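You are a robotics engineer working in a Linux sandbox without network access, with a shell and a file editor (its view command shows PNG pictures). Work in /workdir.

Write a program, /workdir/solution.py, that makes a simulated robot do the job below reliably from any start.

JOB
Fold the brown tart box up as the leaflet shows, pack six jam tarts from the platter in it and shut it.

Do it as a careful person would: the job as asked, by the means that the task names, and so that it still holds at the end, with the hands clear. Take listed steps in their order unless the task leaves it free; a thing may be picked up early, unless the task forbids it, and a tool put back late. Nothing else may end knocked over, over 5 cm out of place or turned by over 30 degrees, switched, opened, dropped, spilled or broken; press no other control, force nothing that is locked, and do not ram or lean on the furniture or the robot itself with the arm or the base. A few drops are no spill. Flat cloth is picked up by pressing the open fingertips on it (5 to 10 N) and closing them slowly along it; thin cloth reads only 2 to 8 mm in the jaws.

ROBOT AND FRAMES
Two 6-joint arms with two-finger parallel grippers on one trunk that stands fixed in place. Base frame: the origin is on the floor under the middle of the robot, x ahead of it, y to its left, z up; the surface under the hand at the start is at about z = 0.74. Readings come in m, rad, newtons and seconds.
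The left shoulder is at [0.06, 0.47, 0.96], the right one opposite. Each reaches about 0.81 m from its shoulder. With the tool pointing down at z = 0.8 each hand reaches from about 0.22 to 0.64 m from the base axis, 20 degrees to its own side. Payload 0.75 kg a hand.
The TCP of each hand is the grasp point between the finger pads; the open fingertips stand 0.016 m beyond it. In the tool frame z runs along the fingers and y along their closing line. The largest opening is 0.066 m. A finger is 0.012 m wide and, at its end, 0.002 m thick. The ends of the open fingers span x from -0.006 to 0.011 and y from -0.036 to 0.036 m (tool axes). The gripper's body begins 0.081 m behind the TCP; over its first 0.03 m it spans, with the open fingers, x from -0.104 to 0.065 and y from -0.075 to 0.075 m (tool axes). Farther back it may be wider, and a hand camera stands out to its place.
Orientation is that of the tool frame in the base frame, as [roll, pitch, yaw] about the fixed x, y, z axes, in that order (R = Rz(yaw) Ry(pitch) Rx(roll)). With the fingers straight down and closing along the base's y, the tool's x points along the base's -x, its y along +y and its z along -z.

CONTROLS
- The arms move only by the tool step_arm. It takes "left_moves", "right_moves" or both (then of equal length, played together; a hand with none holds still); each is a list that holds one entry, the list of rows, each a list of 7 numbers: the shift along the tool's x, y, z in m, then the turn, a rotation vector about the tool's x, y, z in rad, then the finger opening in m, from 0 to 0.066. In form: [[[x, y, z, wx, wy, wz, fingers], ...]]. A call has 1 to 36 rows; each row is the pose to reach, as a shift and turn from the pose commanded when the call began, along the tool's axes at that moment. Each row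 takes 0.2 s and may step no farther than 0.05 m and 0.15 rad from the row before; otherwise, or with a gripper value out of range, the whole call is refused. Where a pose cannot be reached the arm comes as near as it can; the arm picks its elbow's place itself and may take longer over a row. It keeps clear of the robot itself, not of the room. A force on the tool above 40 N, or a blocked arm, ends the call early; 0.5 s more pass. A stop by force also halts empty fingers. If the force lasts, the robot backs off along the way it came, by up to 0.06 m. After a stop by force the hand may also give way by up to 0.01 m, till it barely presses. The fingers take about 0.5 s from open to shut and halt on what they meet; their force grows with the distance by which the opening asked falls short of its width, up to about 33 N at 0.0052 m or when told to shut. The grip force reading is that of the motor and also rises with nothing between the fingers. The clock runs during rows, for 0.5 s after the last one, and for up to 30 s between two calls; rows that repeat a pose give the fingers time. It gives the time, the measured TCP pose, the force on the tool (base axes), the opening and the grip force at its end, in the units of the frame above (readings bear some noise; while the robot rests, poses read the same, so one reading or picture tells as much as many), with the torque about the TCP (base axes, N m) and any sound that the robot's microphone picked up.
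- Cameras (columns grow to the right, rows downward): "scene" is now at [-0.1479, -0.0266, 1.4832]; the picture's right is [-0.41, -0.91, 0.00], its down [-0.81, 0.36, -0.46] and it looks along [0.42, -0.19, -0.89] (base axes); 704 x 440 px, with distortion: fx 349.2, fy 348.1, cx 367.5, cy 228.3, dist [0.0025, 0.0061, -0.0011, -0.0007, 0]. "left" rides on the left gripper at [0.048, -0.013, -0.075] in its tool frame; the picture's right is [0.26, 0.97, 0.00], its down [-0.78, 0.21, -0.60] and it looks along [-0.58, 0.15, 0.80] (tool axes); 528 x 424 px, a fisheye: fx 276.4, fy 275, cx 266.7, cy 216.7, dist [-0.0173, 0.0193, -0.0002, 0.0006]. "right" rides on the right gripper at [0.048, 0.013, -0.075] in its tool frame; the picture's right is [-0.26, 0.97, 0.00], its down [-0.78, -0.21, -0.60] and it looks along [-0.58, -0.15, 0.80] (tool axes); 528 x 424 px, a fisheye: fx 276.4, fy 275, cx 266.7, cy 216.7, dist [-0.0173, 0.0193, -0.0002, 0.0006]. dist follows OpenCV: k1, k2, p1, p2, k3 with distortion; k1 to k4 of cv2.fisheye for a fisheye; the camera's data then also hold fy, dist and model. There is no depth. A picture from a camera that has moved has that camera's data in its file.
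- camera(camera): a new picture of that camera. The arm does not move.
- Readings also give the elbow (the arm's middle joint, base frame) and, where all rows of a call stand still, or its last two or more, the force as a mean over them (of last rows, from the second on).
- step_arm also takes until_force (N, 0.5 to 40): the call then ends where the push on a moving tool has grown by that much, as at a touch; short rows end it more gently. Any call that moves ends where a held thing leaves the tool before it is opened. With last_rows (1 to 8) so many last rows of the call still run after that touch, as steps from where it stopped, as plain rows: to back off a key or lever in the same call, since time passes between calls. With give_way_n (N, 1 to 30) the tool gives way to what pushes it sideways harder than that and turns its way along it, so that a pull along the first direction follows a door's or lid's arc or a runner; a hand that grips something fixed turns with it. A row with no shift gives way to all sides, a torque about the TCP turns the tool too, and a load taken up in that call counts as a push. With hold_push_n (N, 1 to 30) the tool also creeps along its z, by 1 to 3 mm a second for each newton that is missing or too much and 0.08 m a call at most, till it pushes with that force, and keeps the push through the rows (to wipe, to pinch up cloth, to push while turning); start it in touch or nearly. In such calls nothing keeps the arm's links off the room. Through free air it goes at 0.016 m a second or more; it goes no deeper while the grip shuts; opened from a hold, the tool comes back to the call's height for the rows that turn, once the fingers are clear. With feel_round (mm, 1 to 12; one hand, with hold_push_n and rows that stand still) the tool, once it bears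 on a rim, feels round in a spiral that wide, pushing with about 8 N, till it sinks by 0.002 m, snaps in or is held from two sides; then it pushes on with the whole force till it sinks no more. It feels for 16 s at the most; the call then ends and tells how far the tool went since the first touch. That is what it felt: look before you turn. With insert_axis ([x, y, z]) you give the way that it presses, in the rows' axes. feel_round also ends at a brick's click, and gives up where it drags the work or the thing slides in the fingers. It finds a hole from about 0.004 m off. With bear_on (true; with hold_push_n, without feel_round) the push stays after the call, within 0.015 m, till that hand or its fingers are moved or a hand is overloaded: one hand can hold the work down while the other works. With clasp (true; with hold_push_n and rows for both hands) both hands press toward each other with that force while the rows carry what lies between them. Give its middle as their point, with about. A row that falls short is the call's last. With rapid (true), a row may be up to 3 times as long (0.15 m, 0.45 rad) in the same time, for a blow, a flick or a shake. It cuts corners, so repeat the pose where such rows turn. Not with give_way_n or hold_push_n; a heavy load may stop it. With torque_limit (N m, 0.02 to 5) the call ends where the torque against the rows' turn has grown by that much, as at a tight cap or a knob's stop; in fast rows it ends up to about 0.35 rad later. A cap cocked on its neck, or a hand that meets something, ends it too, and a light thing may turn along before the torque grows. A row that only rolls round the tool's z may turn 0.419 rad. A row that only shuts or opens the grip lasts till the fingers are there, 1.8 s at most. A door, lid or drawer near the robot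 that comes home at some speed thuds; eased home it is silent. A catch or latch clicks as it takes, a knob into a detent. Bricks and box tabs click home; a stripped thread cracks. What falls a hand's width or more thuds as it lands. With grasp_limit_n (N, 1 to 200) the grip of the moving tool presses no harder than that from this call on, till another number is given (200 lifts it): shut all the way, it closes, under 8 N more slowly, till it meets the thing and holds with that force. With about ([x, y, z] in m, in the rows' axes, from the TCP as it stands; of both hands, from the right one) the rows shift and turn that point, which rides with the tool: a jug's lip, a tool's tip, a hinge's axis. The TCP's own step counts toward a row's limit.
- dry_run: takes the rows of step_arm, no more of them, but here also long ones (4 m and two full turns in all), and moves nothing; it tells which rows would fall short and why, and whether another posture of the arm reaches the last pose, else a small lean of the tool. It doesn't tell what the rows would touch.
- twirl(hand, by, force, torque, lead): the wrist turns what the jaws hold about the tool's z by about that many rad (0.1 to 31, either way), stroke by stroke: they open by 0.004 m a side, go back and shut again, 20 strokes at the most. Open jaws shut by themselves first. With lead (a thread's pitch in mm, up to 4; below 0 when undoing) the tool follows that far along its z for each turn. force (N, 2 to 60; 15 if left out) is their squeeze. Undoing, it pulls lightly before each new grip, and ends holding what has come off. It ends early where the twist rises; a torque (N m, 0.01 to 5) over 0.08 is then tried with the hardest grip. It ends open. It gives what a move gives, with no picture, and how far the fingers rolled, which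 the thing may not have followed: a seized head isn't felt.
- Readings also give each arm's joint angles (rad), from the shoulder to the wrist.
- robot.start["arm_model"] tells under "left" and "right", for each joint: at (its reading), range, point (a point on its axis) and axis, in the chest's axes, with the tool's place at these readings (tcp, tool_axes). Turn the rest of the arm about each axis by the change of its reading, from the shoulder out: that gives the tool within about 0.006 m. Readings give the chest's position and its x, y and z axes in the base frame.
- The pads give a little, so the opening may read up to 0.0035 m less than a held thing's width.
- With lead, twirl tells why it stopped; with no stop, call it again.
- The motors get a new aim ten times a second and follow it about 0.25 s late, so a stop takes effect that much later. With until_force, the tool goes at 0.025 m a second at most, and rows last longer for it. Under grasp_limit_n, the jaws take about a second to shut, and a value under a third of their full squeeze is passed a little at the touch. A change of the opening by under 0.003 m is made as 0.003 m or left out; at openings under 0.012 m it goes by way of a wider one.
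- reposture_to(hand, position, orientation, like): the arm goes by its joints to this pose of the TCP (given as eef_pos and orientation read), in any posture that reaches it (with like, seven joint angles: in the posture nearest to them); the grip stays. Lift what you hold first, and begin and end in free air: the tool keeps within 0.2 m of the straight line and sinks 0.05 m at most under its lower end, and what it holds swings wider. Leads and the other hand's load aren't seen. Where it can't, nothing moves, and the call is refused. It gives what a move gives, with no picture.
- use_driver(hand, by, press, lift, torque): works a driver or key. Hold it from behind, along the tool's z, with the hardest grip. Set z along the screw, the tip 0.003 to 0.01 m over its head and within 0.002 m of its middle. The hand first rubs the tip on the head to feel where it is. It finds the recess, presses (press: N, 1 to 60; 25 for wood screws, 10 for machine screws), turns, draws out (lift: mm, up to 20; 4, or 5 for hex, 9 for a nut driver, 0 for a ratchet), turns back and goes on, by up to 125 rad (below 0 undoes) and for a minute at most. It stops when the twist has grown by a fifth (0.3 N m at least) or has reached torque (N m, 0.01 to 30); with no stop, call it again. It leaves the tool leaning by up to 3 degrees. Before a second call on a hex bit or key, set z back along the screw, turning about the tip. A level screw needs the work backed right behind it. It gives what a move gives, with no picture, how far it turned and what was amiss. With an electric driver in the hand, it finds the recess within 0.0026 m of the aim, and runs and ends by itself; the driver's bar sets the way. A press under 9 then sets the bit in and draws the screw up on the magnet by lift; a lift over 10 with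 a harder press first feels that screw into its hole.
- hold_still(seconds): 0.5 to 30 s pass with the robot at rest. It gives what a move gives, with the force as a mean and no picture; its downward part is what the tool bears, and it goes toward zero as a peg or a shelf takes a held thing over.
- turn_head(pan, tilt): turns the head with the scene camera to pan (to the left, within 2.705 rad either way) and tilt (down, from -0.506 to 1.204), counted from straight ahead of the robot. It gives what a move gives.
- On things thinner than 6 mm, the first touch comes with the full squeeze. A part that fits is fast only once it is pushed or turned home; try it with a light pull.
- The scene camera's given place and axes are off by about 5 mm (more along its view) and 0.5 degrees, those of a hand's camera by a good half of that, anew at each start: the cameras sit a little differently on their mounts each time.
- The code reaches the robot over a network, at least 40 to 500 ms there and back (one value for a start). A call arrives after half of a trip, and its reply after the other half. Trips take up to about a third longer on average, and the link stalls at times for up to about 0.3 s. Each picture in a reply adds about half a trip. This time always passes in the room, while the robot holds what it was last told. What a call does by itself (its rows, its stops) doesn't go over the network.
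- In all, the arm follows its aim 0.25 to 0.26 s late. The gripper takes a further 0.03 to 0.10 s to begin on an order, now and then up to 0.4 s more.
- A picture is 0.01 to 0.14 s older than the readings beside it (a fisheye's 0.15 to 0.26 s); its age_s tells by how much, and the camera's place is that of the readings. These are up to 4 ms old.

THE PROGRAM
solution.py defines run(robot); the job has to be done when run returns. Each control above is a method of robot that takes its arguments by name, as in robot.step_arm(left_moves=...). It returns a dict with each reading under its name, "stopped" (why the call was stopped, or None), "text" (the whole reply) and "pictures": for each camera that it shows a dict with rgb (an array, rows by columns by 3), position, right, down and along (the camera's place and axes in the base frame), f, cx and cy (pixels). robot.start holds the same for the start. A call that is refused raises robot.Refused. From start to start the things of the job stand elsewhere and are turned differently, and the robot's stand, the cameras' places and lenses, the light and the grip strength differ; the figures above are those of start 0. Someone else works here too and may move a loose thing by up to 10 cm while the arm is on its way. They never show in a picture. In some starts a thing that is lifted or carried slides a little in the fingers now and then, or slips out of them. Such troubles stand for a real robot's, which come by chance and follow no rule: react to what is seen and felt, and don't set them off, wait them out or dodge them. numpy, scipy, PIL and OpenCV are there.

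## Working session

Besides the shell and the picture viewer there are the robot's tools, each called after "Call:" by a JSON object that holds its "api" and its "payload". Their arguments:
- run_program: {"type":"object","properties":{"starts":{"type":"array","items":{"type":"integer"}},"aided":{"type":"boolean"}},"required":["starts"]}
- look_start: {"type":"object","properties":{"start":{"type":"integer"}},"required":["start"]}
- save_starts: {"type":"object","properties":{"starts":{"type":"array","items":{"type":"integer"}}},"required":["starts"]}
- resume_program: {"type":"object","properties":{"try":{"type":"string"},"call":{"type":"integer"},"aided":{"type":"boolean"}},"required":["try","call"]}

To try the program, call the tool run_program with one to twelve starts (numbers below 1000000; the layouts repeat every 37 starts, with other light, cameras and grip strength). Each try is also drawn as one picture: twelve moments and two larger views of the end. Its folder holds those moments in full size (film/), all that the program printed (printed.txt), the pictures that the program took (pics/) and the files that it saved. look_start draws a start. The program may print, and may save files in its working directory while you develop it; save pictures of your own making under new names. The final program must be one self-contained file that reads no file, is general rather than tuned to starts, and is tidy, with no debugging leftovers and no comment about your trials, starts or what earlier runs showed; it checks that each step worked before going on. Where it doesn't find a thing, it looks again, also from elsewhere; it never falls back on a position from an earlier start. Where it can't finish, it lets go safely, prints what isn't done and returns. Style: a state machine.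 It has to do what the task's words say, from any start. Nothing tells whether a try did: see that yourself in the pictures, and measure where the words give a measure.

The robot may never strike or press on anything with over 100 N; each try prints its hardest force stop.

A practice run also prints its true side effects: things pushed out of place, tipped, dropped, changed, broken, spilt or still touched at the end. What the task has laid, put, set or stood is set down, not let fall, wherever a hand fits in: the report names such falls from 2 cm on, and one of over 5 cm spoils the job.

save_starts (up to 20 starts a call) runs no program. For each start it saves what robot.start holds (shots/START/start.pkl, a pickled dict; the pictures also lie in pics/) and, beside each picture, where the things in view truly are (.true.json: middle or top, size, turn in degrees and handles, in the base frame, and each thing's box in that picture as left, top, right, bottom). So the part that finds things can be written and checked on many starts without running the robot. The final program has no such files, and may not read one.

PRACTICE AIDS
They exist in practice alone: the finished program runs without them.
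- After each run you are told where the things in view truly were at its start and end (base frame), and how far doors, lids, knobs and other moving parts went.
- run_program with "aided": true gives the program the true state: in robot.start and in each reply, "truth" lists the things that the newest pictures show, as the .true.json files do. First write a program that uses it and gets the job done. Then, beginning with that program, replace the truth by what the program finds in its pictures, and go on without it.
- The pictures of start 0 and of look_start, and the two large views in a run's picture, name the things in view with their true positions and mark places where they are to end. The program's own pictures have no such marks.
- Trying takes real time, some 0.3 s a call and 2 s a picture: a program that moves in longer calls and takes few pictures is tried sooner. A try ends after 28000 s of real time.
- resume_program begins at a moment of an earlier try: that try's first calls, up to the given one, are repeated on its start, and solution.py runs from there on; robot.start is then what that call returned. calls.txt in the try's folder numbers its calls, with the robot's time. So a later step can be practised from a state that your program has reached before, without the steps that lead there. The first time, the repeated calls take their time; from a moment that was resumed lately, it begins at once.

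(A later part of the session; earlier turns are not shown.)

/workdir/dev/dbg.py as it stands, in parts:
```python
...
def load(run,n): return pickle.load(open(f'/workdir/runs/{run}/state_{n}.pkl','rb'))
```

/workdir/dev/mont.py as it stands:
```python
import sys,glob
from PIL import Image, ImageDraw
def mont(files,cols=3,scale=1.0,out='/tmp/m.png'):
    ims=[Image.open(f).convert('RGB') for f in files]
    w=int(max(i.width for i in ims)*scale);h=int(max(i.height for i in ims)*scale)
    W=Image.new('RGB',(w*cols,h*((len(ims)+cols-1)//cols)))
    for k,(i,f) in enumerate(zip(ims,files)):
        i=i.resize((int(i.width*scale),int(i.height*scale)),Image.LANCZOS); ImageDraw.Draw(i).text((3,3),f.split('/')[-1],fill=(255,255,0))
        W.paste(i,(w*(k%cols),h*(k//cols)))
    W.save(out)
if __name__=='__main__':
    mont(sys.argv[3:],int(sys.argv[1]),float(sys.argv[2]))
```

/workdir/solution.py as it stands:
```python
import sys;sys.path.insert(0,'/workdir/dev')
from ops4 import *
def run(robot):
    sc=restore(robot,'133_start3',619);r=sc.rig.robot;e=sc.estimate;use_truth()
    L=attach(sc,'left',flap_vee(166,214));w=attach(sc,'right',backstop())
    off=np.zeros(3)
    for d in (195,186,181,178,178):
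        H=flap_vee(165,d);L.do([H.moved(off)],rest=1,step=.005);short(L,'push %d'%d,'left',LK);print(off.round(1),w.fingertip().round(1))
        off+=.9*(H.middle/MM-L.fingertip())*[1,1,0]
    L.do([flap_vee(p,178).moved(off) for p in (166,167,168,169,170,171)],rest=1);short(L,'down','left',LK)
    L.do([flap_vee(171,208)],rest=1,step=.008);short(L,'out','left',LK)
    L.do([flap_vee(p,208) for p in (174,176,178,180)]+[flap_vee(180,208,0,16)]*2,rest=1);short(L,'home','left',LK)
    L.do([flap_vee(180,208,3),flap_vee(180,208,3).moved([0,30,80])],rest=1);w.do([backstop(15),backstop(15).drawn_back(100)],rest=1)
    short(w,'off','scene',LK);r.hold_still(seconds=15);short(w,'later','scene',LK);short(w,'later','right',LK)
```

```bash
cd /workdir; ls runs/050_start3 | head -20; cat > /tmp/a.py <<'E'
import ops4,inspect
for n in "pinch lift_ear fold_over raise_side sweep_ear corner_hold pin_hold drag side_hold pitch curl mix ear_hold pitch4 vee squeeze_ear left_pin roof_point wall_at hold_far ab2 d2".split():
    f=getattr(ops4,n,None)
    print(inspect.getsource(f) if f else '#missing '+n,end='')
E
cd dev; python - < /tmp/a.py
```

```text
calls.txt
film
film.png
o086_loc.png
o099_loc.png
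o101_loc.png
o110_loc.png
o112_loc.png
o121_loc.png
o123_loc.png
o132_loc.png
o134_loc.png
o143_loc.png
o145_loc.png
o155_loc.png
o157_loc.png
o165_loc.png
pics
printed.txt
solution.py
def pinch(sc,seam,length,angle,inset,most,squeeze,gap=1.2,late=5):
    w=Work(sc,'right',pinch_outline(seam,length,inset,most))
    span=inset+length*np.cos(angle*DEG)+1.5*np.sin(angle*DEG);wide=min(66,span+5);lean=(gap-3)/wide/DEG
    def pinned(lean,width,grip=None,push=PIN,z=3.5): return seam.hold(-inset,z,lean,width,grip=grip,push=push)
    w.approach(pinned(0,wide,push=0,z=70));w.arrive(pinned(lean,wide,push=0,z=7))
    w.do([pinned(lean,wide,push=0,z=4)]+[pinned(lean,wide)]*3+[pinned(lean,span,span-8)]*6,squeeze);note(w,'grip span %.1f'%span)
    held=w.width
    ok=w.do([pinned(a,held-max(a,0)*.08,held-11) for a in steps(lean,24,3.5)],squeeze);note(w,'24',True);held=w.width;lean=24
    if ok:
        ok=w.do([pinned(a,held-(a-24)*.15,held-12) for a in steps(24,most,4)],late,rest=1);note(w,'top',True);held=w.width;lean=most
    if ok:
        inset=-(w.fingertip(-1)-seam.origin)@seam.out
        w.do([pinned(a,held,held-9) for a in steps(most,most-20,6)],late);lean=most-20
    w.do([pinned(lean,held+3,push=PIN/2),pinned(lean,held+6,push=0,z=6),pinned(lean,min(66,held+12),push=0,z=15),pinned(lean,min(66,held+12),push=0,z=65)],late,rest=1)
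def lift_ear(sc,s):
    n='far' if s>0 else 'near'
    pinch(sc,Seam(s*114,-EAR_Y,-EY),51.4,0,8,38,5);guess(sc,n+' back ear',18,6);sc.check_box('right')
def fold_over(sc,seam,length,angle,most):
    wide=length*np.cos(angle*DEG)+14
    w=Work(sc,'right',[seam.hold(-3,70,0,wide),seam.hold(-3,5,0,wide),seam.on_flap(115,20,3),seam.on_flap(most,15,3)])
    w.approach(seam.hold(-3,70,0,wide));w.arrive(seam.hold(-3,5.5,0,wide))
    edge=length*np.cos(angle*DEG);depth=length*np.sin(angle*DEG)-4;r=length-depth-4
    w.do([seam.hold(-3+1.5*t,5.5+(r-5.5)*t*t,0,wide+(3-wide)*t,grip=max(0,wide+(-3-wide)*t)) for t in np.linspace(0,1,9)[1:]],rest=2);note(w,'clamp r %.1f'%r,True)
    r=w.fingertip()[2]-1.5-7
    w.do([seam.on_flap(a,r,3,grip=0) for a in steps(90,most-6,5)],rest=1);note(w,'most-6',True)
    w.do([seam.on_flap(a,r,3,grip=0) for a in steps(most-6,most,2)],rest=1);note(w,'most',True)
    w.do([seam.on_flap(a,r+5,3,grip=0) for a in steps(most,82,6.5)]+[seam.on_flap(82,r+5,22)]*3+[seam.on_flap(82,75,22)],rest=1)
def raise_side(sc,s):
    n='far' if s>0 else 'near';e=sc.estimate
    for k in range(3):
        ang=e.angle(n+' side')/DEG
        if ang>29: break
        if ang<8: pinch(sc,Seam(s*SIDE_X,-106,s*EX),41.6,ang,12,38,10)
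        else: pinch(sc,Seam(s*SIDE_X,-70,s*EX),43.5,ang,12,40,10)
        guess(sc,n+' side',ang+18,9);guess(sc,n+' back ear',e.angle(n+' back ear')/DEG,5);e.loosen_box(.006,.02);sc.check_box('right');save(sc)
    fold_over(sc,Seam(s*SIDE_X,-98,s*EX),43.5,e.angle(n+' side')/DEG,137)
    guess(sc,n+' side',80,5);guess(sc,n+' back ear',10,7);sc.estimate.loosen_box(.008,.03);sc.check_box('right')
def sweep_ear(sc,sx,sy):
    n=('far' if sx>0 else 'near')+(' front ear' if sy>0 else ' back ear')
    H=[corner_hold(sx,sy,*s) for s in SWEEP]
    w=Work(sc,'right',[corner_hold(sx,sy,*SWEEP[0],z=80)]+H[::3])
    w.approach(corner_hold(sx,sy,*SWEEP[0],z=80,push=0));w.arrive(corner_hold(sx,sy,*SWEEP[0],z=8,push=0));note(w,'in',True)
    w.do([corner_hold(sx,sy,*SWEEP[0],z=4,push=0),H[0]]+H[:7]);note(w,'mid',True)
    w.do(H[7:],rest=2);note(w,'end',True)
    last=((27,30),5)
    w.do([corner_hold(sx,sy,*s) for s in (((33,-10),9),((31,4),7),((29,18),6),last)]+[corner_hold(sx,sy,*last,push=PIN/2),corner_hold(sx,sy,*last,z=6,push=0),corner_hold(sx,sy,*last,z=80,push=0)],rest=1)
    guess(sc,n,68,8);sc.estimate.loosen_box(.005,.02);sc.check_box('right')
def corner_hold(sx,sy,tip,lean,z=3.5,push=PIN,pin=(30,-30)):
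    reach=np.array([-sx*(tip[0]-pin[0]),sy*(tip[1]-pin[1]),0.])
    return Seam(sx*(SIDE_X-pin[0]),sy*(EAR_Y+pin[1]),unit(reach)).hold(0,z,lean,min(66,np.linalg.norm(reach)),push=push)
def pin_hold(y=-25,lean=0,z=3.5,push=PIN,x=0,width=60):
    return Hold((x,y,z),rot(lean*DEG*EX)@-EZ,EX,width,push=push)
def drag(sc,xy,yaw):
    e=sc.estimate;f=sc.frame;shift=np.r_[(np.array(xy)-e.origin[:2]),0]@f[1]/MM;turn=wrap(yaw-e.yaw)
    n=int(max(np.linalg.norm(shift)/15,abs(turn)/.06))+1
    H=[pin_hold(0).swung((0,0,0),turn*t*EZ).moved(shift*t) for t in np.linspace(0,1,n+1)]
    w=Work(sc,'right',[H[0].moved(80*EZ),H[0],H[-1]])
    w.approach(H[0].moved(80*EZ).pushing(0),look=False)
    w.do([H[0].moved(8*EZ).pushing(0),H[0].moved(1*EZ).pushing(0),H[0]]+[h.pushing(np.r_[unit(shift)[:2]*7,-21]) for h in H+H[-1:]]+[H[-1].pushing(PIN/2),H[-1].moved(5*EZ).pushing(0),H[-1].moved(110*EZ).pushing(0)],rest=2)
    e.put_box(xy,yaw,.008,.03);sc.check_box('right')
def side_hold(sc,s,y,lean,width,r=17,**o):
    a=sc.estimate.angle(('far' if s>0 else 'near')+' side');up=np.cos(a)*s*EX+np.sin(a)*EZ
    return Hold(np.array([s*SIDE_X,y,1.5])+r*up,-(np.cos(lean*DEG)*up+np.sin(lean*DEG)*EY),cross(up,EY),width,**o)
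def pitch(sc,s,end,most,push=16,lean=-15):
    y=end*76;piv=(0,FRONT_Y if end>0 else BACK_Y,1.5)
    shut=side_hold(sc,s,y,end*lean,3,grip=0);op=side_hold(sc,s,y,end*lean,24)
    def at(a): return shut.swung(piv,-end*a*DEG*EX).pushing(push*min(1,a/15))
    w=Work(sc,'right',[op.drawn_back(70),op,at(most/2),at(most)])
    w.approach(op.drawn_back(70));w.do([op]+[shut]*4,rest=1);note(w,'grip',True)
    w.do([at(a) for a in steps(0,most/2,5)],rest=1);note(w,'half','scene')
    w.do([at(a) for a in steps(most/2,most,5)],rest=1);note(w,'most','scene')
    w.do([at(a) for a in steps(most,0,6)]+[op]*3+[op.drawn_back(70)],rest=2)
    guess(sc,'front' if end>0 else 'back',25,10);sc.estimate.loosen_box(.008,.03);sc.check_box('right')
def curl(sc,x=-15,out=20,most=143,low=3,hand='right'):
    f=sc.estimate.angle('front')/DEG;seam=Seam(x,FRONT_Y,EY);length=41.3
    c=seam.point(0,1.5)+49.8*seam.toward(f)
    tip=c+4*seam.toward(f)+3.5*seam.toward(f+90);rel=f+out
    wide=(length-4)*np.cos(rel*DEG)+5*np.sin(rel*DEG)+9
    def grip(angle,crease,r,width,**o): return Hold(crease+r*seam.toward(angle),-seam.toward(angle),seam.toward(angle-90),width,**o)
    first=Hold(tip,-seam.toward(90-out),seam.toward(-out),wide,finger=-1)
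    r=length-(length-4)*np.sin(rel*DEG)-2
    down=seam.point(49.8,low-1.5)
    w=Work(sc,hand,[first.drawn_back(50),first,grip(90,c,r,3),grip(most,down,r,3)])
    w.approach(first.drawn_back(50));w.arrive(first);note(w,'start r %.1f'%r,True)
    end=c+r*seam.toward(90-out)
    w.do([Hold(tip+(end-1.5*seam.toward(-out)-tip)*t*t,-seam.toward(90-out),seam.toward(-out),wide+(3-wide)*t,finger=-1,grip=max(0,wide+(-3-wide)*t)) for t in np.linspace(0,1,8)[1:]],rest=2);note(w,'clamp',True)
    w.do([grip(90-out+(10+out)*t,c+(down-c)*t,r,3,grip=0,push=12*t) for t in np.linspace(0,1,7)[1:]],rest=1);note(w,'100',True)
    w.do([grip(a,down,r,3,grip=0,push=12) for a in steps(100,most,5)],rest=1);note(w,'most',True)
    up=seam.point(46,14)
    w.do([grip(most+(105-most)*t,down+(up-down)*t*t,r,3,grip=0) for t in np.linspace(0,1,7)[1:]]+[grip(105,up,r,22)]*3+[grip(105,up,80,22)],rest=1)
    guess(sc,'front',15,5);guess(sc,'top',15,12);guess(sc,'inner',70,12);sc.estimate.loosen_box(.008,.03);sc.check_box(hand)
def mix(a,b,n): return [np.array(a,float)+(np.array(b,float)-np.array(a,float))*t for t in np.linspace(0,1,n+1)[1:]]
def ear_hold(sc,s,end,lean,width,side=None,r=30,height=18,**o):
    n='far' if s>0 else 'near';ear=n+(' front ear' if end>0 else ' back ear');e=sc.estimate
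    A={n+' side':e.angle(n+' side')/DEG if side is None else side,ear:e.angle(ear)/DEG}
    return on_panel(ear,A,np.array([s*(SIDE_X+height),end*(EAR_Y+r),0]),np.array([-s*np.cos(lean*DEG),-end*np.sin(lean*DEG),0]),EZ,width,**o)
def pitch4(sc,s,most,lean):
    op=ear_hold(sc,s,1,lean,24);shut0=ear_hold(sc,s,1,lean,3,grip=0);shut=ear_hold(sc,s,1,lean,3,side=80,grip=0)
    def at(a): return shut.swung((0,BACK_Y,1.5),a*DEG*EX).moved(np.interp(a,(0,15,65,80),(0,2,2,0))*EZ).pushing(np.interp(a,(68,82),(0,16)))
    w=Work(sc,'right',[op.drawn_back(70),op,at(most/2),at(most)])
    w.approach(op.drawn_back(70));w.do([op]+[shut0]*4,rest=1);note(w,'grip',True)
    w.do([at(a) for a in steps(0,most/3,5)],rest=1);note(w,'third','scene')
    w.do([at(a) for a in steps(most/3,most*2/3,5)],rest=1);note(w,'2/3','scene')
    w.do([at(a) for a in steps(most*2/3,most,5)],rest=1);note(w,'most','scene')
    w.do([at(a) for a in steps(most,0,6)],rest=1);note(w,'down','scene')
    w.do([op]*3+[op.drawn_back(70)],rest=2)
    guess(sc,'back',42,10);guess(sc,'lid',0,6);sc.estimate.loosen_box(.008,.03);sc.check_box('right')
def vee(s,a,extra=0): return vee_hold(None,s,88,a,extra)
def squeeze_ear(sc,s,most=165):
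    n='far' if s>0 else 'near';e=sc.estimate
    def entry():
        A=now(sc);return vee(s,A[n+' back ear'],6).moved((s*(43.5*np.cos(A[n+' side']*DEG)+7),-8,0)),A[n+' back ear']
    first,a0=entry()
    w=Work(sc,'right',[first.drawn_back(55),first,vee(s,a0),vee(s,120),vee(s,most)])
    w.approach(first.drawn_back(55));first,a0=entry();w.arrive(first);note(w,'in',True)
    w.do([first.moved((-s*10,0,0))]+[vee(s,a,-2) for a in steps(a0,115,5)],rest=1);note(w,'115',True)
    w.do([vee(s,a,np.interp(a,(140,most),(-2,0))) for a in steps(115,most,5)],rest=2);note(w,'most',True)
    w.do([vee(s,a) for a in steps(most,85,8)]+[first,first.drawn_back(55)],rest=1)
    guess(sc,n+' back ear',88,5);guess(sc,n+' side',now(sc)[n+' side'],4);sc.check_box('right')
def left_pin(sc,x=10,y=130,z=3.5,ways=(1,-1),least=15,reach=.56):
    f=sc.frame;v=(shoulder('left')-f[0])@f[1]-np.array([x,y,0])*MM
    az=np.degrees(np.arctan2(-v[0],v[1]));lean=max(least,np.degrees(np.arcsin((np.hypot(*v[:2])-reach)/.216)))
    H=lambda zz,p=0: lean_pin(x,y,zz,az,lean,p,10)
    print('pin az %.0f lean %.0f'%(az,lean))
    L=Work(sc,'left',[H(z).drawn_back(80),H(z)],ways)
    L.approach(H(z).drawn_back(80),look=False);L.do([H(z).drawn_back(14),H(z+2)]+[H(z,PIN)]*3,rest=1);note(L,'pin')
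    return L,H
def roof_point(f,t2,t3,rho):
    tot=f+t2+t3;return 43*d2(f)+6.8*d2(f+t2)+rho*d2(tot)+1.5*d2(tot-90),d2(tot-90)
def wall_at(s,angle,y,lean,width,r=13,**o):
    up=np.cos(angle*DEG)*s*EX+np.sin(angle*DEG)*EZ
    return Hold(np.array([s*SIDE_X,y,1.5])+r*up,-(np.cos(lean*DEG)*up+np.sin(lean*DEG)*EY),cross(up,EY),width,**o)
def hold_far(sc,y=-35,lean=-18,push=36):
    a=now(sc)['far side']+4
    H=lambda ang,p=push: wall_at(1,ang,y,lean,3,grip=0,push=p)
    op=wall_at(1,a,y,lean,26)
    r=Work(sc,'right',[op.drawn_back(70),op,H(91)])
    r.approach(op.drawn_back(70),look=False);r.arrive(op);r.do([H(a,0)]*4+[H(a)]*2,rest=2);note(r,'held')
    return r,H,op,a
def ab2(f,t2,t3,out,side,w,force,bx,tw,rho=23,lead=0):
    P,n=roof_point(f,t2,t3,rho)
    along=-unit(np.array([-np.tan(side*DEG),np.tan(out*DEG),1]));closing=rot_z(tw*DEG)@EX
    ax=tool_axes(along,closing);N=np.array([0,*n])
    tip=np.array([bx,FRONT_Y+P[0],P[1]+1.5])+(lead+5*abs(ax[:,0]@N))*N
    d=d2(min(f+t2+t3+78,262))
    return Hold(tip,along,closing,w,finger=1,push=np.array([0,*d])*force+np.interp(w,(42,55),(1.2,0))*EX)
def d2(a): return np.array([np.cos(a*DEG),np.sin(a*DEG)])
```

```bash
cd /workdir; for r in 048 050 090 091 092 101 107 109 110 111 115 116 117; do d=$(ls -d runs/${r}_*); echo "## $d"; tail -n +3 $d/solution.py | cut -c1-330; done; cd dev; python - <<'E'
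import ops4,inspect
print(ops4.SWEEP)
for n in "pinch_outline vee_hold lean_pin".split(): print(inspect.getsource(getattr(ops4,n)),end='')
E
```

```text
## runs/048_start3
def run(robot):
    sc=begin(robot);calibrate(sc,'right',RV);save(sc)
    for s in (1,-1):
        lift_ear(sc,s);save(sc);raise_side(sc,s);save(sc)
## runs/050_start3
def run(robot):
    sc=restore(robot,'049_start3',84)
    raise_side(sc,-1);save(sc)
    for sx,sy in ((-1,-1),(-1,1),(1,1),(1,-1)):
        sweep_ear(sc,sx,sy);save(sc)
## runs/090_start3
def run(robot):
    sc=restore(robot,'089_start3',168);r=sc.rig.robot;e=sc.estimate
    things3(sc);sc.travel('right',inverse('right',np.array([.45,-.33,.93]),DOWN));L,H=left_pin(sc,0,125)
    for s in (1,-1): squeeze_ear(sc,s)
    L.do([H(3.5,PIN/2),H(8),H(3.5).drawn_back(90)],rest=1);sc.travel('left',HOME['left'],OPEN);save(sc)
    pitch(sc,-1,1,62,lean=-6);save(sc)
    pitch4(sc,-1,92,12);save(sc)
    crease_top(sc);save(sc)
## runs/091_start3
def run(robot):
    sc=restore(robot,'090_start3',196);r=sc.rig.robot;e=sc.estimate
    drag(sc,(.44,-.28),0*DEG)
    pitch(sc,-1,1,62,lean=-6);save(sc)
    drag(sc,(.405,-.185),-3*DEG);save(sc)
    pitch4(sc,-1,92,12);save(sc)
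    crease_top(sc);save(sc)
## runs/092_start3
def run(robot):
    sc=restore(robot,'091_start3',226);r=sc.rig.robot;e=sc.estimate
    drag(sc,(.42,-.25),0*DEG);save(sc)
    crease_top(sc);save(sc)
## runs/101_start3
def run(robot):
    sc=restore(robot,'092_start3',229);r=sc.rig.robot;e=sc.estimate
    drag(sc,(.42,-.28),-3*DEG);curl(sc,x=-30,most=118);save(sc)
    drag(sc,(.402,-.186),-3*DEG);save(sc)
    held,w=front_raise(sc)
    o=(3,40,58,42,3,1);a,b,c=(6,32,48,42,2,2),(10,20,40,42,0,5),(7,12,30,36,0,7)
    w.do([C(o)]*3+[C(k) for k in mix(o,a,3)],rest=1);note(w,'touch',True)
    w.do([C(k) for k in mix(a,b,4)],rest=1);note(w,'roof',True);save(sc)
    w.do([C(k) for k in ([[16,18,40,42,0,8]]*2+[[8,18,40,42,0,8]]*2)*2],rest=1);note(w,'wiggle',True);save(sc)
    w.do([C(k) for k in mix([10,18,40,42,0,8],c,5)],rest=1);note(w,'down',True);save(sc)
    d,f,g=(1.5,11,28,24,0,5),(1.5,11,14,16,0,5),(1.5,11,4,9.8,0,5)
    w.do([C(k) for k in mix(c,d,4)],rest=1);note(w,'24',True)
    w.do([C(k) for k in mix(d,f,3)],rest=1);note(w,'16',True)
    w.do([C(k) for k in mix(f,g,3)]+[C(g,1)]*3,rest=1);note(w,'shut',True);note(w,'scene','scene');save(sc)
## runs/107_start3
def run(robot):
    sc=restore(robot,'101_start3',251);r=sc.rig.robot;e=sc.estimate;use_truth()
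    guess(sc,'top',1,1);guess(sc,'inner',57,2);sc.check_box('right')
    R,H,op,a0=hold_far(sc)
    K=[(15,1,57,37,10,66,0,-66,2),(19,3,75,33,16,66,2,-66,6),(32,5,84,26,26,66,3.5,-66,13),(60,6,87,16,34,66,4,-65,18),(61,6,87,16,36,42,4,-62,18),(90,6,88,16,34,42,5,-62,18),(90,12,102,17,31,41,7,-62,20),(90,25,108,17,26,40,8,-62,20)]
    first=ab2(*K[0],lead=12)
    w=Work(sc,'left',[first.drawn_back(55),first]+[ab2(*k) for k in K])
    w.approach(first.drawn_back(55));w.arrive(first);note(w,'start');save(sc)
    for i,(a,b) in enumerate(zip(K,K[1:])):
        if i==3: R.do([H(t) for t in steps(a0,91,5)],rest=1)
        w.do([ab2(*k) for k in [a]+mix(a,b,4)],rest=1);note(w,'%s B %s want %s'%(b[:3],w.fingertip(1).round(0),tipB(ab2(*b))),True);save(sc)
    note(w,'scene','scene');save(sc)
## runs/109_start3
def run(robot):
    sc=restore(robot,'107_start3',276);r=sc.rig.robot;e=sc.estimate;use_truth()
    w=attach(sc,'left',ab2(*KAB[-1]))
    for a,b in zip(KTW,KTW[1:]):
        w.do([ab3(*k) for k in [a]+mix(a,b,5)],rest=1);note(w,'%s B %s want %s'%(b[3:6],w.fingertip(1).round(0),tipB(ab3(*b))),True)
    save(sc)
    for a,b in zip(KTU,KTU[1:]):
        w.do([tuck2(*k) for k in [a]+mix(a,b,5)],12,rest=1);note(w,'%s B %s want %s'%(b[:3],w.fingertip(1).round(0),tipB(tuck2(*b))),True);save(sc)
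    w.do([tuck2(*KTU[-1],grip=0)]*4,12,rest=1);note(w,'squeeze',True);save(sc)
    note(w,'scene','scene')
## runs/110_start3
def run(robot):
    sc=restore(robot,'109_start3',292);r=sc.rig.robot;e=sc.estimate;use_truth()
    w=attach(sc,'left',tuck2(*KTU[-1]));H=lambda ang,p=36: wall_at(1,ang,-35,-18,3,grip=0,push=p);R=attach(sc,'right',H(91));op=wall_at(1,84,-35,-18,26)
    k=(57,123,4,1,6,22,-62,21)
    w.do([tuck2(*k,grip=19)]*2+[tuck2(*k,grip=0)]*5,rest=1);note(w,'firm',True);save(sc)
    R.do([H(90,18),H(90,0)]+[op]*3+[op.drawn_back(70)],rest=1);note(R,'let go',True)
    T=lambda z,p=0: top_hold(z,p,x=45,u=-4,lean=6,side=10,twist=90)
    why('right',[T(100),T(45)],sc.frame,sc.obstacles,sc.other_arm('right'))
    t=Work(sc,'right',[T(100),T(45)])
    t.approach(T(100),look=False);t.arrive(T(58));note(t,'over','left');save(sc)
    w.do([tuck2(*k,grip=14)]*2+[tuck2(*k,grip=0)]*5,8,rest=1);note(w,'light',True);save(sc)
    for p in (20,35,50):
        t.do([T(46,p)]*2,rest=2);note(t,'press %d'%p,'left');save(sc)
## runs/111_start3
def run(robot):
    sc=restore(robot,'110_start3',303);r=sc.rig.robot;e=sc.estimate;use_truth()
    w=attach(sc,'left',tuck2(*KTU[-1]));t=attach(sc,'right',top_hold(58,0,x=45,u=-4,lean=6,side=10,twist=90))
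    k=(57,123,4,1,6,22,-62,21)
    e.put_box(np.array([.409,-.208])+GAUGE,-7*DEG,.002,.01);t.frame=sc.frame
    t.arrive(ridge(58));note(t,'over %s'%t.fingertip().round(1),'right')
    w.do([tuck2(*k,grip=8)]*6,rest=1);note(w,'light',True);save(sc)
    off=np.zeros(3)
    for p in (12,22,30,37,44,50):
        t.do([ridge(48,p).moved(off)]*2,rest=1);tip=t.fingertip();note(t,'press %d %s'%(p,tip.round(1)),'left');save(sc)
        off[:2]-=.8*(tip-ridge(48).middle/MM)[:2]
        if tip[2]<40: break
## runs/115_start3
def run(robot):
    sc=restore(robot,'111_start3',317);r=sc.rig.robot;e=sc.estimate;use_truth()
    w=attach(sc,'left',tuck2(*KTU[-1]));t=attach(sc,'right',ridge(58))
    def L(a,z=24,**o): return clamp(z,a,x=-62,**o)
    w.do([L(15)]*3,rest=1);short(w,'15','left')
    w.do([L(22)]*3,rest=1);short(w,'22','left');save(sc)
    for v in (44,48,52,56):
        t.do([ridge(47,vp(v,.08),u=-5)]*2,rest=1);tip=t.fingertip();short(t,'press %d'%v,'left')
        if tip[2]<40: return
        if tip[2]<46.5: break
    save(sc)
    t.do([ridge(47,vp(20,.08),u=-5),ridge(50),ridge(56)],rest=1);short(t,'lifted','left')
    w.do([L(22,22),L(22,20),L(18,19),L(14,18)]+[L(9.8,18,grip=0)]*4,rest=1);short(w,'firm','left');save(sc)
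    w.do([L(20,18)]*4,rest=1);short(w,'open','left');save(sc)
    for v in (20,35,48):
        t.do([ridge(46,v,u=-5)]*2,rest=1);tip=t.fingertip();short(t,'press %d'%v,'left')
    save(sc)
## runs/116_start3
def run(robot):
    sc=restore(robot,'115_start3',329);r=sc.rig.robot;e=sc.estimate;use_truth()
    w=attach(sc,'left',tuck2(*KTU[-1]));t=attach(sc,'right',ridge(58))
    def L(a,z=9,u=0,**o): return clamp(z,a,7,23,-50,**o).moved((0,u,0))
    w.do([clamp(24,38,x=-62).moved((0,6,0)),L(38,22,6),L(38,9,6)],rest=2);short(w,'deep','left')
    w.do([L(32,9,3),L(26)],rest=1);short(w,'26','left');save(sc)
    t.do([ridge(47,vp(20,.08),u=-5),ridge(50),ridge(55)],rest=1);short(t,'lifted','left')
    w.do([L(22),L(18),L(14)]+[L(9.8,grip=0)]*4,rest=1);short(w,'firm','left');save(sc)
    for v in (25,42):
        t.do([ridge(47,vp(v,.05),u=-5)]*2,rest=1);short(t,'press %d'%v,'left')
    w.do([L(14)]*3,rest=1);short(w,'open','left');save(sc)
    t.do([ridge(46,vp(52,.05),u=-5)]*2,rest=1);short(t,'press','left')
    w.do([L(30,9,6)]*3+[L(30,9,6).drawn_back(70)],rest=1)
    t.do([ridge(47,vp(20,.08),u=-5),ridge(50),ridge(100)],rest=1);short(t,'lifted','left')
    save(sc)
## runs/117_start3
def run(robot):
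    sc=restore(robot,'116_start3',348);r=sc.rig.robot;e=sc.estimate;use_truth()
    sc.check_box('right')
    t=Work(sc,'right',[ridge(100),ridge(45)]);t.arrive(ridge(55,u=-5))
    for v in (15,25,35,48):
        t.do([ridge(46,vp(v,.05),u=-5)]*2,rest=1);short(t,'press %d'%v,'left')
    t.do([ridge(47,20,u=-5),ridge(50),ridge(110)],rest=1);short(t,'lifted','left');save(sc)
    held=left_side(sc);save(sc)
    twist(sc,1);save(sc)
[((-24, 7), 4), ((-17, 16), 4), ((-9, 23), 4), ((0, 27), 4), ((9, 27), 4), ((17, 23), 5), ((24, 16), 5), ((29, 8), 6), ((32, 0), 7), ((34, -7), 8), ((35, -13), 9), ((35, -18), 10), ((34, -22), 11)]
def pinch_outline(seam,length,inset,most):
    width=min(66,length+inset+5)
    return [seam.hold(-inset,z,lean,width) for z,lean in ((70,0),(3.5,-3),(3.5,most/2),(3.5,most))]
def vee_hold(sc,s,side,angle,extra=0,r=34,d=34,height=26):
    n='far' if s>0 else 'near'
    P=panel_poses(HALF_CARD*EZ,np.eye(3),{n+' side':side*DEG,n+' back ear':angle*DEG})
    def at(name,y): return P[name][1]/MM+P[name][0]@[s*(SIDE_X+height),y,-1.5]
    a,b=at(n+' side',-EAR_Y+d),at(n+' back ear',-EAR_Y-r)
    up=P[n+' side'][0]@[s,0,0];apex=at(n+' side',-EAR_Y);c=unit(b-a)
    across=cross(up,c);across*=np.sign(across@(apex-a))
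    return Hold((a+b)/2+10*across,-up,c,min(66,np.linalg.norm(b-a)+extra))
def lean_pin(x,y,z,az,lean,push=0,width=30):
    d=np.array([-np.sin(az*DEG),np.cos(az*DEG),0])
    return Hold((x,y,z),-(np.cos(lean*DEG)*EZ+np.sin(lean*DEG)*d),cross(d,EZ),width,push=push)
```

```bash
cd /workdir; tail -n +3 runs/049_start3/solution.py; cut -c1-210 runs/048_start3/printed.txt | tail -42; echo; cut -c1-200 runs/049_start3/printed.txt | tail -12;echo; cut -c1-200 runs/050_start3/printed.txt | head -22; grep -n "^def fold_over\|^def raise_side" dev/ops*.py
```

```text
def run(robot):
    sc=restore(robot,'048_start3',11)
    for s in (1,-1):
        lift_ear(sc,s);save(sc);raise_side(sc,s);save(sc)
   look 13 0.95 [ 439.41 -209.02] -6.9 {} |  box=[0.439, -0.214] -7.0 tilt 0
18 31s grip in [ 114.5 -110.9    2.9] w 44.2 sq 3.1 F [-6. -6. 24.] 
20 34s top in [ 111.7 -115.3    3.5] w 0.0 sq 15.2 F [-3. -4.  7.]  box=[0.438, -0.215] -8.0 tilt 0
== saved  at call 22
   look 24 0.89 [ 441.61 -198.69] -4.3 {'far back ear': 1.8} |  box=[0.441, -0.203] -5.0 tilt 0
27 48s grip in [  92.4 -107.6    2.9] w 46.0 sq 9.3 F [ 2.  1. 18.] 
29 52s top in [  97.7 -107.3    4.8] w 0.5 sq 0.0 F [-1.  2.  8.] far back ear=5.5 far side=2.3 box=[0.444, -0.204] -5.0 tilt 0
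32 57s grip in [  91.8 -107.7    3. ] w 44.5 sq 9.9 F [ 1.  0. 17.] far back ear=5.4 far side=2.5 box=[0.44, -0.204] -5.0 tilt 0
34 61s top in [  97.1 -108.5    3.2] w 37.2 sq 10.4 F [ 6.  0. 14.] far back ear=29.1 far side=35.6 near back ear=1.2 box=[0.438, -0.203] -6.0 tilt 0
37 67s grip in [  97.5 -109.1    1.7] w 37.7 sq 9.9 F [ 8.  2. 12.] far back ear=11.9 far side=13.5 near back ear=1.2 box=[0.44, -0.205] -5.0 tilt 0
39 70s top in [  96.9 -109.1    3.8] w 37.0 sq 9.5 F [ 3.  1. 16.] far back ear=9.9 far side=58.2 back=-1.1 lid=1.0 near back ear=1.1 box=[0.439, -0.205] -6.0 tilt 0
42 76s grip in [  97.1 -109.5    1.5] w 35.5 sq 9.3 F [ 8.  2. 12.] far back ear=7.2 far side=20.0 back=-0.7 lid=0.3 near back ear=1.1 front=0.4 box=[0.436, -0.21] -3.0 tilt 0
44 80s top in [  95.5 -109.7    3.5] w 35.2 sq 10.3 F [ 2. -1. 19.] far back ear=5.7 far side=65.1 back=-0.4 lid=0.6 near back ear=1.1 box=[0.436, -0.208] -5.0 tilt 0
48 88s regrip in [ 100.3 -108.8   13.8] w 32.5 sq 18.0 F [ 3.  1. -3.] far back ear=4.6 far side=27.7 back=-0.5 near back ear=1.0 box=[0.439, -0.209] -4.0 tilt 3
50 90s clamp in [ 101.1 -107.8   22.8] w 2.0 sq 33.1 F [4. 0. 6.] far back ear=2.3 far side=89.2 near back ear=1.0 box=[0.442, -0.21] -3.0 tilt 0
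52 93s 130 in [  93.9 -105.8   17.2] w 2.0 sq 32.6 F [-3. -3. 14.] far back ear=0.6 far side=130.0 near back ear=1.0 box=[0.448, -0.208] -3.0 tilt 0
54 94s 135 in [  92.8 -105.7   16.3] w 2.0 sq 32.7 F [-2. -1. 10.] far side=135.2 near back ear=1.0 far front ear=-0.9 box=[0.449, -0.207] -4.0 tilt 0
56 96s 139 in [  92.8 -105.3   15.9] w 2.0 sq 33.3 F [-2. -1. 11.] far back ear=-0.7 far side=136.9 near back ear=1.0 far front ear=-2.9 box=[0.45, -0.207] -4.0 tilt 0
58 97s 142 in [  92.4 -105.1   15.7] w 2.5 sq 33.1 F [-0. -1. 11.] far back ear=-1.0 far side=137.4 near back ear=1.0 far front ear=-4.0 box=[0.45, -0.207] -4.0 tilt 0
   look 60 0.71 [ 444.72 -201.7 ] -3.7 {'far side': 78.8, 'far back ear': 4.2} | far back ear=6.6 far side=78.3 near back ear=1.0 far front ear=-1.1 box=[0.444, -0.207] -4.0 tilt 0
== saved  at call 60
   look 62 0.97 [ 444.46 -200.58] -3.6 {'far side': 78.7, 'far back ear': 4.3} | near back ear=1.0 far back ear=6.6 far side=78.3 near front ear=0.3 box=[0.444, -0.207] -4.0 tilt 0
66 114s grip in [-112.8  -90.4    3.1] w 58.7 sq 6.6 F [-0.  1. 15.] 
68 118s top in [-112.8  -89.8    4.3] w 55.0 sq 4.3 F [-1. -2. 20.] near back ear=47.7 far back ear=6.6 near front ear=0.3 far side=78.2 box=[0.444, -0.208] -4.0 tilt 0
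== saved  at call 70
   look 72 0.97 [ 444.39 -202.26] -3.8 {'far side': 78.7, 'far back ear': 4.3, 'near back ear': 21.3} | near back ear=21.9 far back ear=6.6 near front ear=0.3 far side=78.2 box=[0.443, -0.207] -4.0 tilt 0
76 132s grip in [ -92.6 -106.8    3.1] w 45.5 sq 10.1 F [-1. -1. 18.] 
78 136s top in [ -97.7 -106.6    4.7] w 37.5 sq 6.8 F [-7. -1. 17.] near back ear=33.2 near side=41.9 far back ear=6.6 far side=78.1 near front ear=0.3 box=[0.445, -0.206] -4.0 tilt 0
81 141s grip in [-110.2 -105.9    1.2] w 37.0 sq 9.3 F [-10.   1.  25.] near back ear=25.3 near side=8.9 back=-0.5 lid=-0.3 far back ear=6.6 near front ear=0.3 far side=78.1 box=[0.435, -0.207] -5.0 tilt 2
83 145s top in [-102.3 -104.7    2.8] w 36.0 sq 9.6 F [-11.  -2.  23.] near back ear=25.7 near side=50.6 far back ear=6.6 far side=78.0 near front ear=0.3 box=[0.444, -0.206] -5.0 tilt 0
86 151s grip in [-103.8 -103.9    1.5] w 36.0 sq 9.7 F [-8.  4. 19.] near back ear=26.2 near side=9.4 back=-0.5 far back ear=6.6 near front ear=0.3 far side=78.0 box=[0.444, -0.209] -7.0 tilt 2
88 154s top in [-100.3 -103.7    3.3] w 35.7 sq 9.5 F [-10.  -3.  24.] near back ear=25.4 back=-1.0 near side=53.5 lid=0.9 far back ear=6.6 far side=78.0 near front ear=0.3 box=[0.446, -0.206] -5.0 tilt 0
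91 160s grip in [-100.5 -103.8    1.8] w 36.0 sq 9.5 F [-6.  2. 18.] near back ear=27.0 near side=9.8 back=-0.7 near wing=0.4 lid=0.3 far back ear=6.7 near front ear=0.3 far side=77.9 box=[0.449, -0.211] -8.0 t
93 163s top in [ -99.7 -104.6    3.5] w 35.7 sq 10.1 F [-9. -3. 24.] near back ear=26.4 back=-1.1 near side=52.7 near wing=0.4 lid=0.9 far back ear=6.7 far side=77.9 near front ear=0.3 box=[0.449, -0.209] -7.0 
97 171s regrip in [ -99.2 -107.8   11.6] w 35.0 sq 31.8 F [ 2.  1. -2.] near back ear=26.7 near side=15.5 back=-2.5 near wing=0.7 lid=-1.2 far back ear=6.7 far side=77.7 box=[0.455, -0.224] -11.0 tilt 2
99 173s clamp in [ -79.9 -107.1   11.6] w 35.0 sq 31.4 F [-2. -1.  0.] near back ear=26.8 near side=15.6 back=-2.4 near wing=0.7 lid=-1.2 far back ear=6.7 far side=77.7 box=[0.474, -0.225] -11.0 tilt 2
101 176s 130 in [ -74.5 -106.     5.3] w 35.0 sq 31.8 F [-3. -3. 15.] near back ear=33.7 near side=54.6 near wing=0.7 far back ear=6.7 far side=77.7 box=[0.481, -0.229] -14.0 tilt 0
103 178s 135 in [ -74.7 -106.3    5.2] w 35.0 sq 32.0 F [-4. -4. 16.] near back ear=32.7 near side=58.9 near wing=0.7 far back ear=6.7 far side=77.7 box=[0.481, -0.229] -14.0 tilt 0
105 179s 139 in [ -74.4 -106.5    5.1] w 35.2 sq 32.1 F [-3. -3. 18.] near back ear=32.2 near side=62.9 near wing=0.7 far back ear=6.7 far side=77.7 box=[0.481, -0.229] -14.0 tilt 0
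107 180s 142 in [ -74.3 -106.4    4.9] w 35.2 sq 32.5 F [-3. -3. 19.] near back ear=32.1 near side=65.9 near wing=0.7 far back ear=6.7 far side=77.7 box=[0.482, -0.229] -14.0 tilt 0
   look 109 0.02 [ 444.39 -202.26] -3.8 {'far side': 78.7, 'far back ear': 4.3, 'near side': 82.0, 'near back ear': 21.3} | near back ear=9.8 near side=20.2 back=-2.8 near wing=0.7 lid=-1.1 far back ear=6.7 far
== saved  at call 109

  File "solution.py", line 6, in run
    lift_ear(sc,s);save(sc);raise_side(sc,s);save(sc)
                            ~~~~~~~~~~^^^^^^
  File "/workdir/dev/ops.py", line 33, in raise_side
    if ang<8: pinch(sc,Seam(s*SIDE_X,-107,s*EX),41.6,ang,12,38,10)
              ~~~~~^^^^^^^^^^^^^^^^^^^^^^^^^^^^^^^^^^^^^^^^^^^^^^^
  File "/workdir/dev/ops.py", line 14, in pinch
    w.do([pinned(a,held,held-9) for a in steps(most,most-22,6)]+[pinned(most-22,x) for x in np.linspace(held,wide,3)[1:]]+[pinned(most-22,wide,push=PIN/2),pinned(most-22,wide,push=0,z=6),pinned(most-2
    ~~~~^^^^^^^^^^^^^^^^^^^^^^^^^^^^^^^^^^^^^^^^^^^^^^^^^^^^^^^^^^^^^^^^^^^^^^^^^^^^^^^^^^^^^^^^^^^^^^^^^^^^^^^^^^^^^^^^^^^^^^^^^^^^^^^^^^^^^^^^^^^^^^^^^^^^^^^^^^^^^^^^^^^^^^^^^^^^^^^^^^^^^^^^^^^^^^^^
  File "/workdir/dev/p6_work.py", line 127, in do
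    raise Trouble(f"the {self.hand} hand was stopped ({stopped})")
lib.Trouble: the right hand was stopped (stopped in row 4 (right hand): the held thing left the tool; the commanded pose is now the measured one)

   look 86 0.99 [ 418.33 -210.2 ] -7.6 {'far side': 79.2, 'far back ear': 10.6, 'near back ear': 19.0} | near back ear=19.7 far back ear=3.2 far side=77.4 box=[0.416, -0.215] -8.0 tilt 0
92 144s grip span 53.6 in [ -86.7 -107.1    2.6] w 52.0 sq 9.5 F [-1. -3. 16.] 
94 147s 24 in [ -86.3 -107.1    3.3] w 50.0 sq 9.6 F [-4. -3. 21.] near back ear=33.0 near side=25.8 far back ear=3.2 far side=77.4 box=[0.416, -0.214] -8.0 tilt 0
96 149s top in [ -88.8 -106.7    3.6] w 45.7 sq 7.6 F [-7. -2. 20.] near back ear=33.6 near side=40.3 far back ear=3.2 far side=77.4 box=[0.416, -0.214] -8.0 tilt 0
   look 99 0.93 [ 423.59 -209.12] -7.3 {'far side': 79.2, 'far back ear': 10.6, 'near side': 16.5, 'near back ear': 18.6} | near back ear=19.4 near side=15.6 far back ear=3.2 far side=77.3 box=[0.422,
== saved  at call 99
   look 101 0.92 [ 423.81 -208.2 ] -7.4 {'far side': 79.5, 'far back ear': 10.0, 'near side': 16.6, 'near back ear': 18.4} | near back ear=19.4 near side=15.6 far back ear=3.2 far side=77.3 box=[0.422
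103 160s grip span 54.1 in [-86.7 -71.9   2.7] w 51.7 sq 10.1 F [-2. -3. 18.] 
105 162s 24 in [-86.1 -72.    3.5] w 48.3 sq 8.5 F [-4. -5. 20.] near back ear=19.4 near side=48.2 far back ear=3.2 far side=77.3 box=[0.422, -0.214] -8.0 tilt 0
107 164s top in [-88.3 -71.9   3.8] w 43.2 sq 3.2 F [-6. -4. 23.] near back ear=19.4 near side=66.5 far back ear=3.2 far side=77.3 box=[0.422, -0.214] -8.0 tilt 0
   look 110 0.96 [ 426.41 -207.12] -7.3 {'far side': 79.5, 'far back ear': 10.0, 'near side': 35.2, 'near back ear': 17.9} | near back ear=19.4 near side=33.1 far back ear=3.2 far side=77.3 box=[0.425
== saved  at call 110
   look 112 0.91 [ 426.49 -206.93] -7.4 {'far side': 79.5, 'far back ear': 10.0, 'near side': 34.5, 'near back ear': 18.5} | near back ear=19.4 near side=33.1 far back ear=3.2 far side=77.3 box=[0.425
115 176s clamp r 18.4 in [-90.1 -93.8  24.5] w 2.5 sq 33.4 F [-1. -1.  1.] near back ear=1.9 near side=86.1 far back ear=3.2 far side=77.2 box=[0.434, -0.213] -9.0 tilt 0
117 179s most-6 in [-78.7 -95.6  18.5] w 2.2 sq 33.0 F [ 3. -1. 10.] near back ear=0.6 near side=129.4 far back ear=3.2 far side=77.2 box=[0.429, -0.213] -8.0 tilt 0
119 180s most in [-77.8 -95.8  16.8] w 2.2 sq 33.5 F [ 3.  0. 10.] near back ear=-0.3 near side=135.0 far back ear=3.2 far side=77.2 near front ear=-0.7 box=[0.428, -0.213] -8.0 tilt 0
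   look 121 0.85 [ 427.26 -208.22] -7.2 {'far side': 79.5, 'far back ear': 9.8, 'near side': 70.8, 'near back ear': 9.9} | near back ear=8.2 near side=73.1 far back ear=3.2 near front ear=-0.9 far sid
== saved  at call 121
   look 123 0.78 [ 428.53 -207.44] -7.3 {'far side': 79.3, 'far back ear': 10.0, 'near side': 70.6, 'near back ear': 9.3} | near back ear=8.2 near side=73.1 far back ear=3.2 far side=77.1 near front e
126 191s in in [-66.7 -68.1   8. ] w 65.8 sq 0.0 F [ 1.  1. -3.] near back ear=8.2 near side=73.1 far back ear=3.2 far side=77.1 near front ear=-0.9 box=[0.426, -0.214] -8.0 tilt 0
128 194s mid in [-68.5 -74.5   2.9] w 45.7 sq 0.0 F [-5. -7. 22.] near back ear=66.1 near side=77.1 far back ear=3.2 far side=77.1 near front ear=-0.9 box=[0.426, -0.215] -8.0 tilt 0
130 197s end in [-65.8 -78.8   3.3] w 8.0 sq 0.1 F [-4. -7. 22.] near back ear=118.8 near side=74.9 far back ear=3.2 far side=77.1 near front ear=-0.9 box=[0.426, -0.217] -8.0 tilt 0
dev/ops.py:22:def fold_over(sc,seam,length,angle,most):
dev/ops.py:32:def raise_side(sc,s):
```

```bash
cd /workdir; python - <<'E'
import pickle,numpy as np
for i in range(37):
    s=pickle.load(open(f'shots/{i}/start.pkl','rb'));print(i,s['head pan, tilt'],end='; ')
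E
python dev/mont.py 4 0.62 $(for i in 1 4 7 9 12 15 18 21 24 27 30 33; do echo shots/$i/pics/000_scene.png; done)
```

```text
0 [-0.422, 1.098]; 1 [0.229, 0.984]; 2 [-0.084, 0.833]; 3 [-0.171, 0.923]; 4 [0.37, 0.815]; 5 [-0.363, 1.114]; 6 [-0.194, 1.016]; 7 [0.192, 1.066]; 8 [-0.124, 1.054]; 9 [-0.115, 1.051]; 10 [0.265, 0.824]; 11 [-0.002, 0.974]; 12 [-0.206, 0.948]; 13 [-0.052, 0.766]; 14 [-0.272, 0.878]; 15 [-0.3, 1.033]; 16 [-0.103, 1.087]; 17 [0.461, 0.824]; 18 [0.469, 0.955]; 19 [-0.332, 0.826]; 20 [0.047, 0.991]; 21 [0.091, 1.093]; 22 [-0.068, 0.862]; 23 [-0.106, 0.742]; 24 [-0.279, 0.925]; 25 [0.143, 1.068]; 26 [-0.311, 0.812]; 27 [-0.187, 0.888]; 28 [-0.291, 1.045]; 29 [0.351, 0.986]; 30 [-0.332, 0.88]; 31 [0.066, 1.098]; 32 [-0.372, 1.115]; 33 [0.084, 0.941]; 34 [0.059, 0.86]; 35 [0.122, 0.908]; 36 [-0.22, 0.887]; 
```

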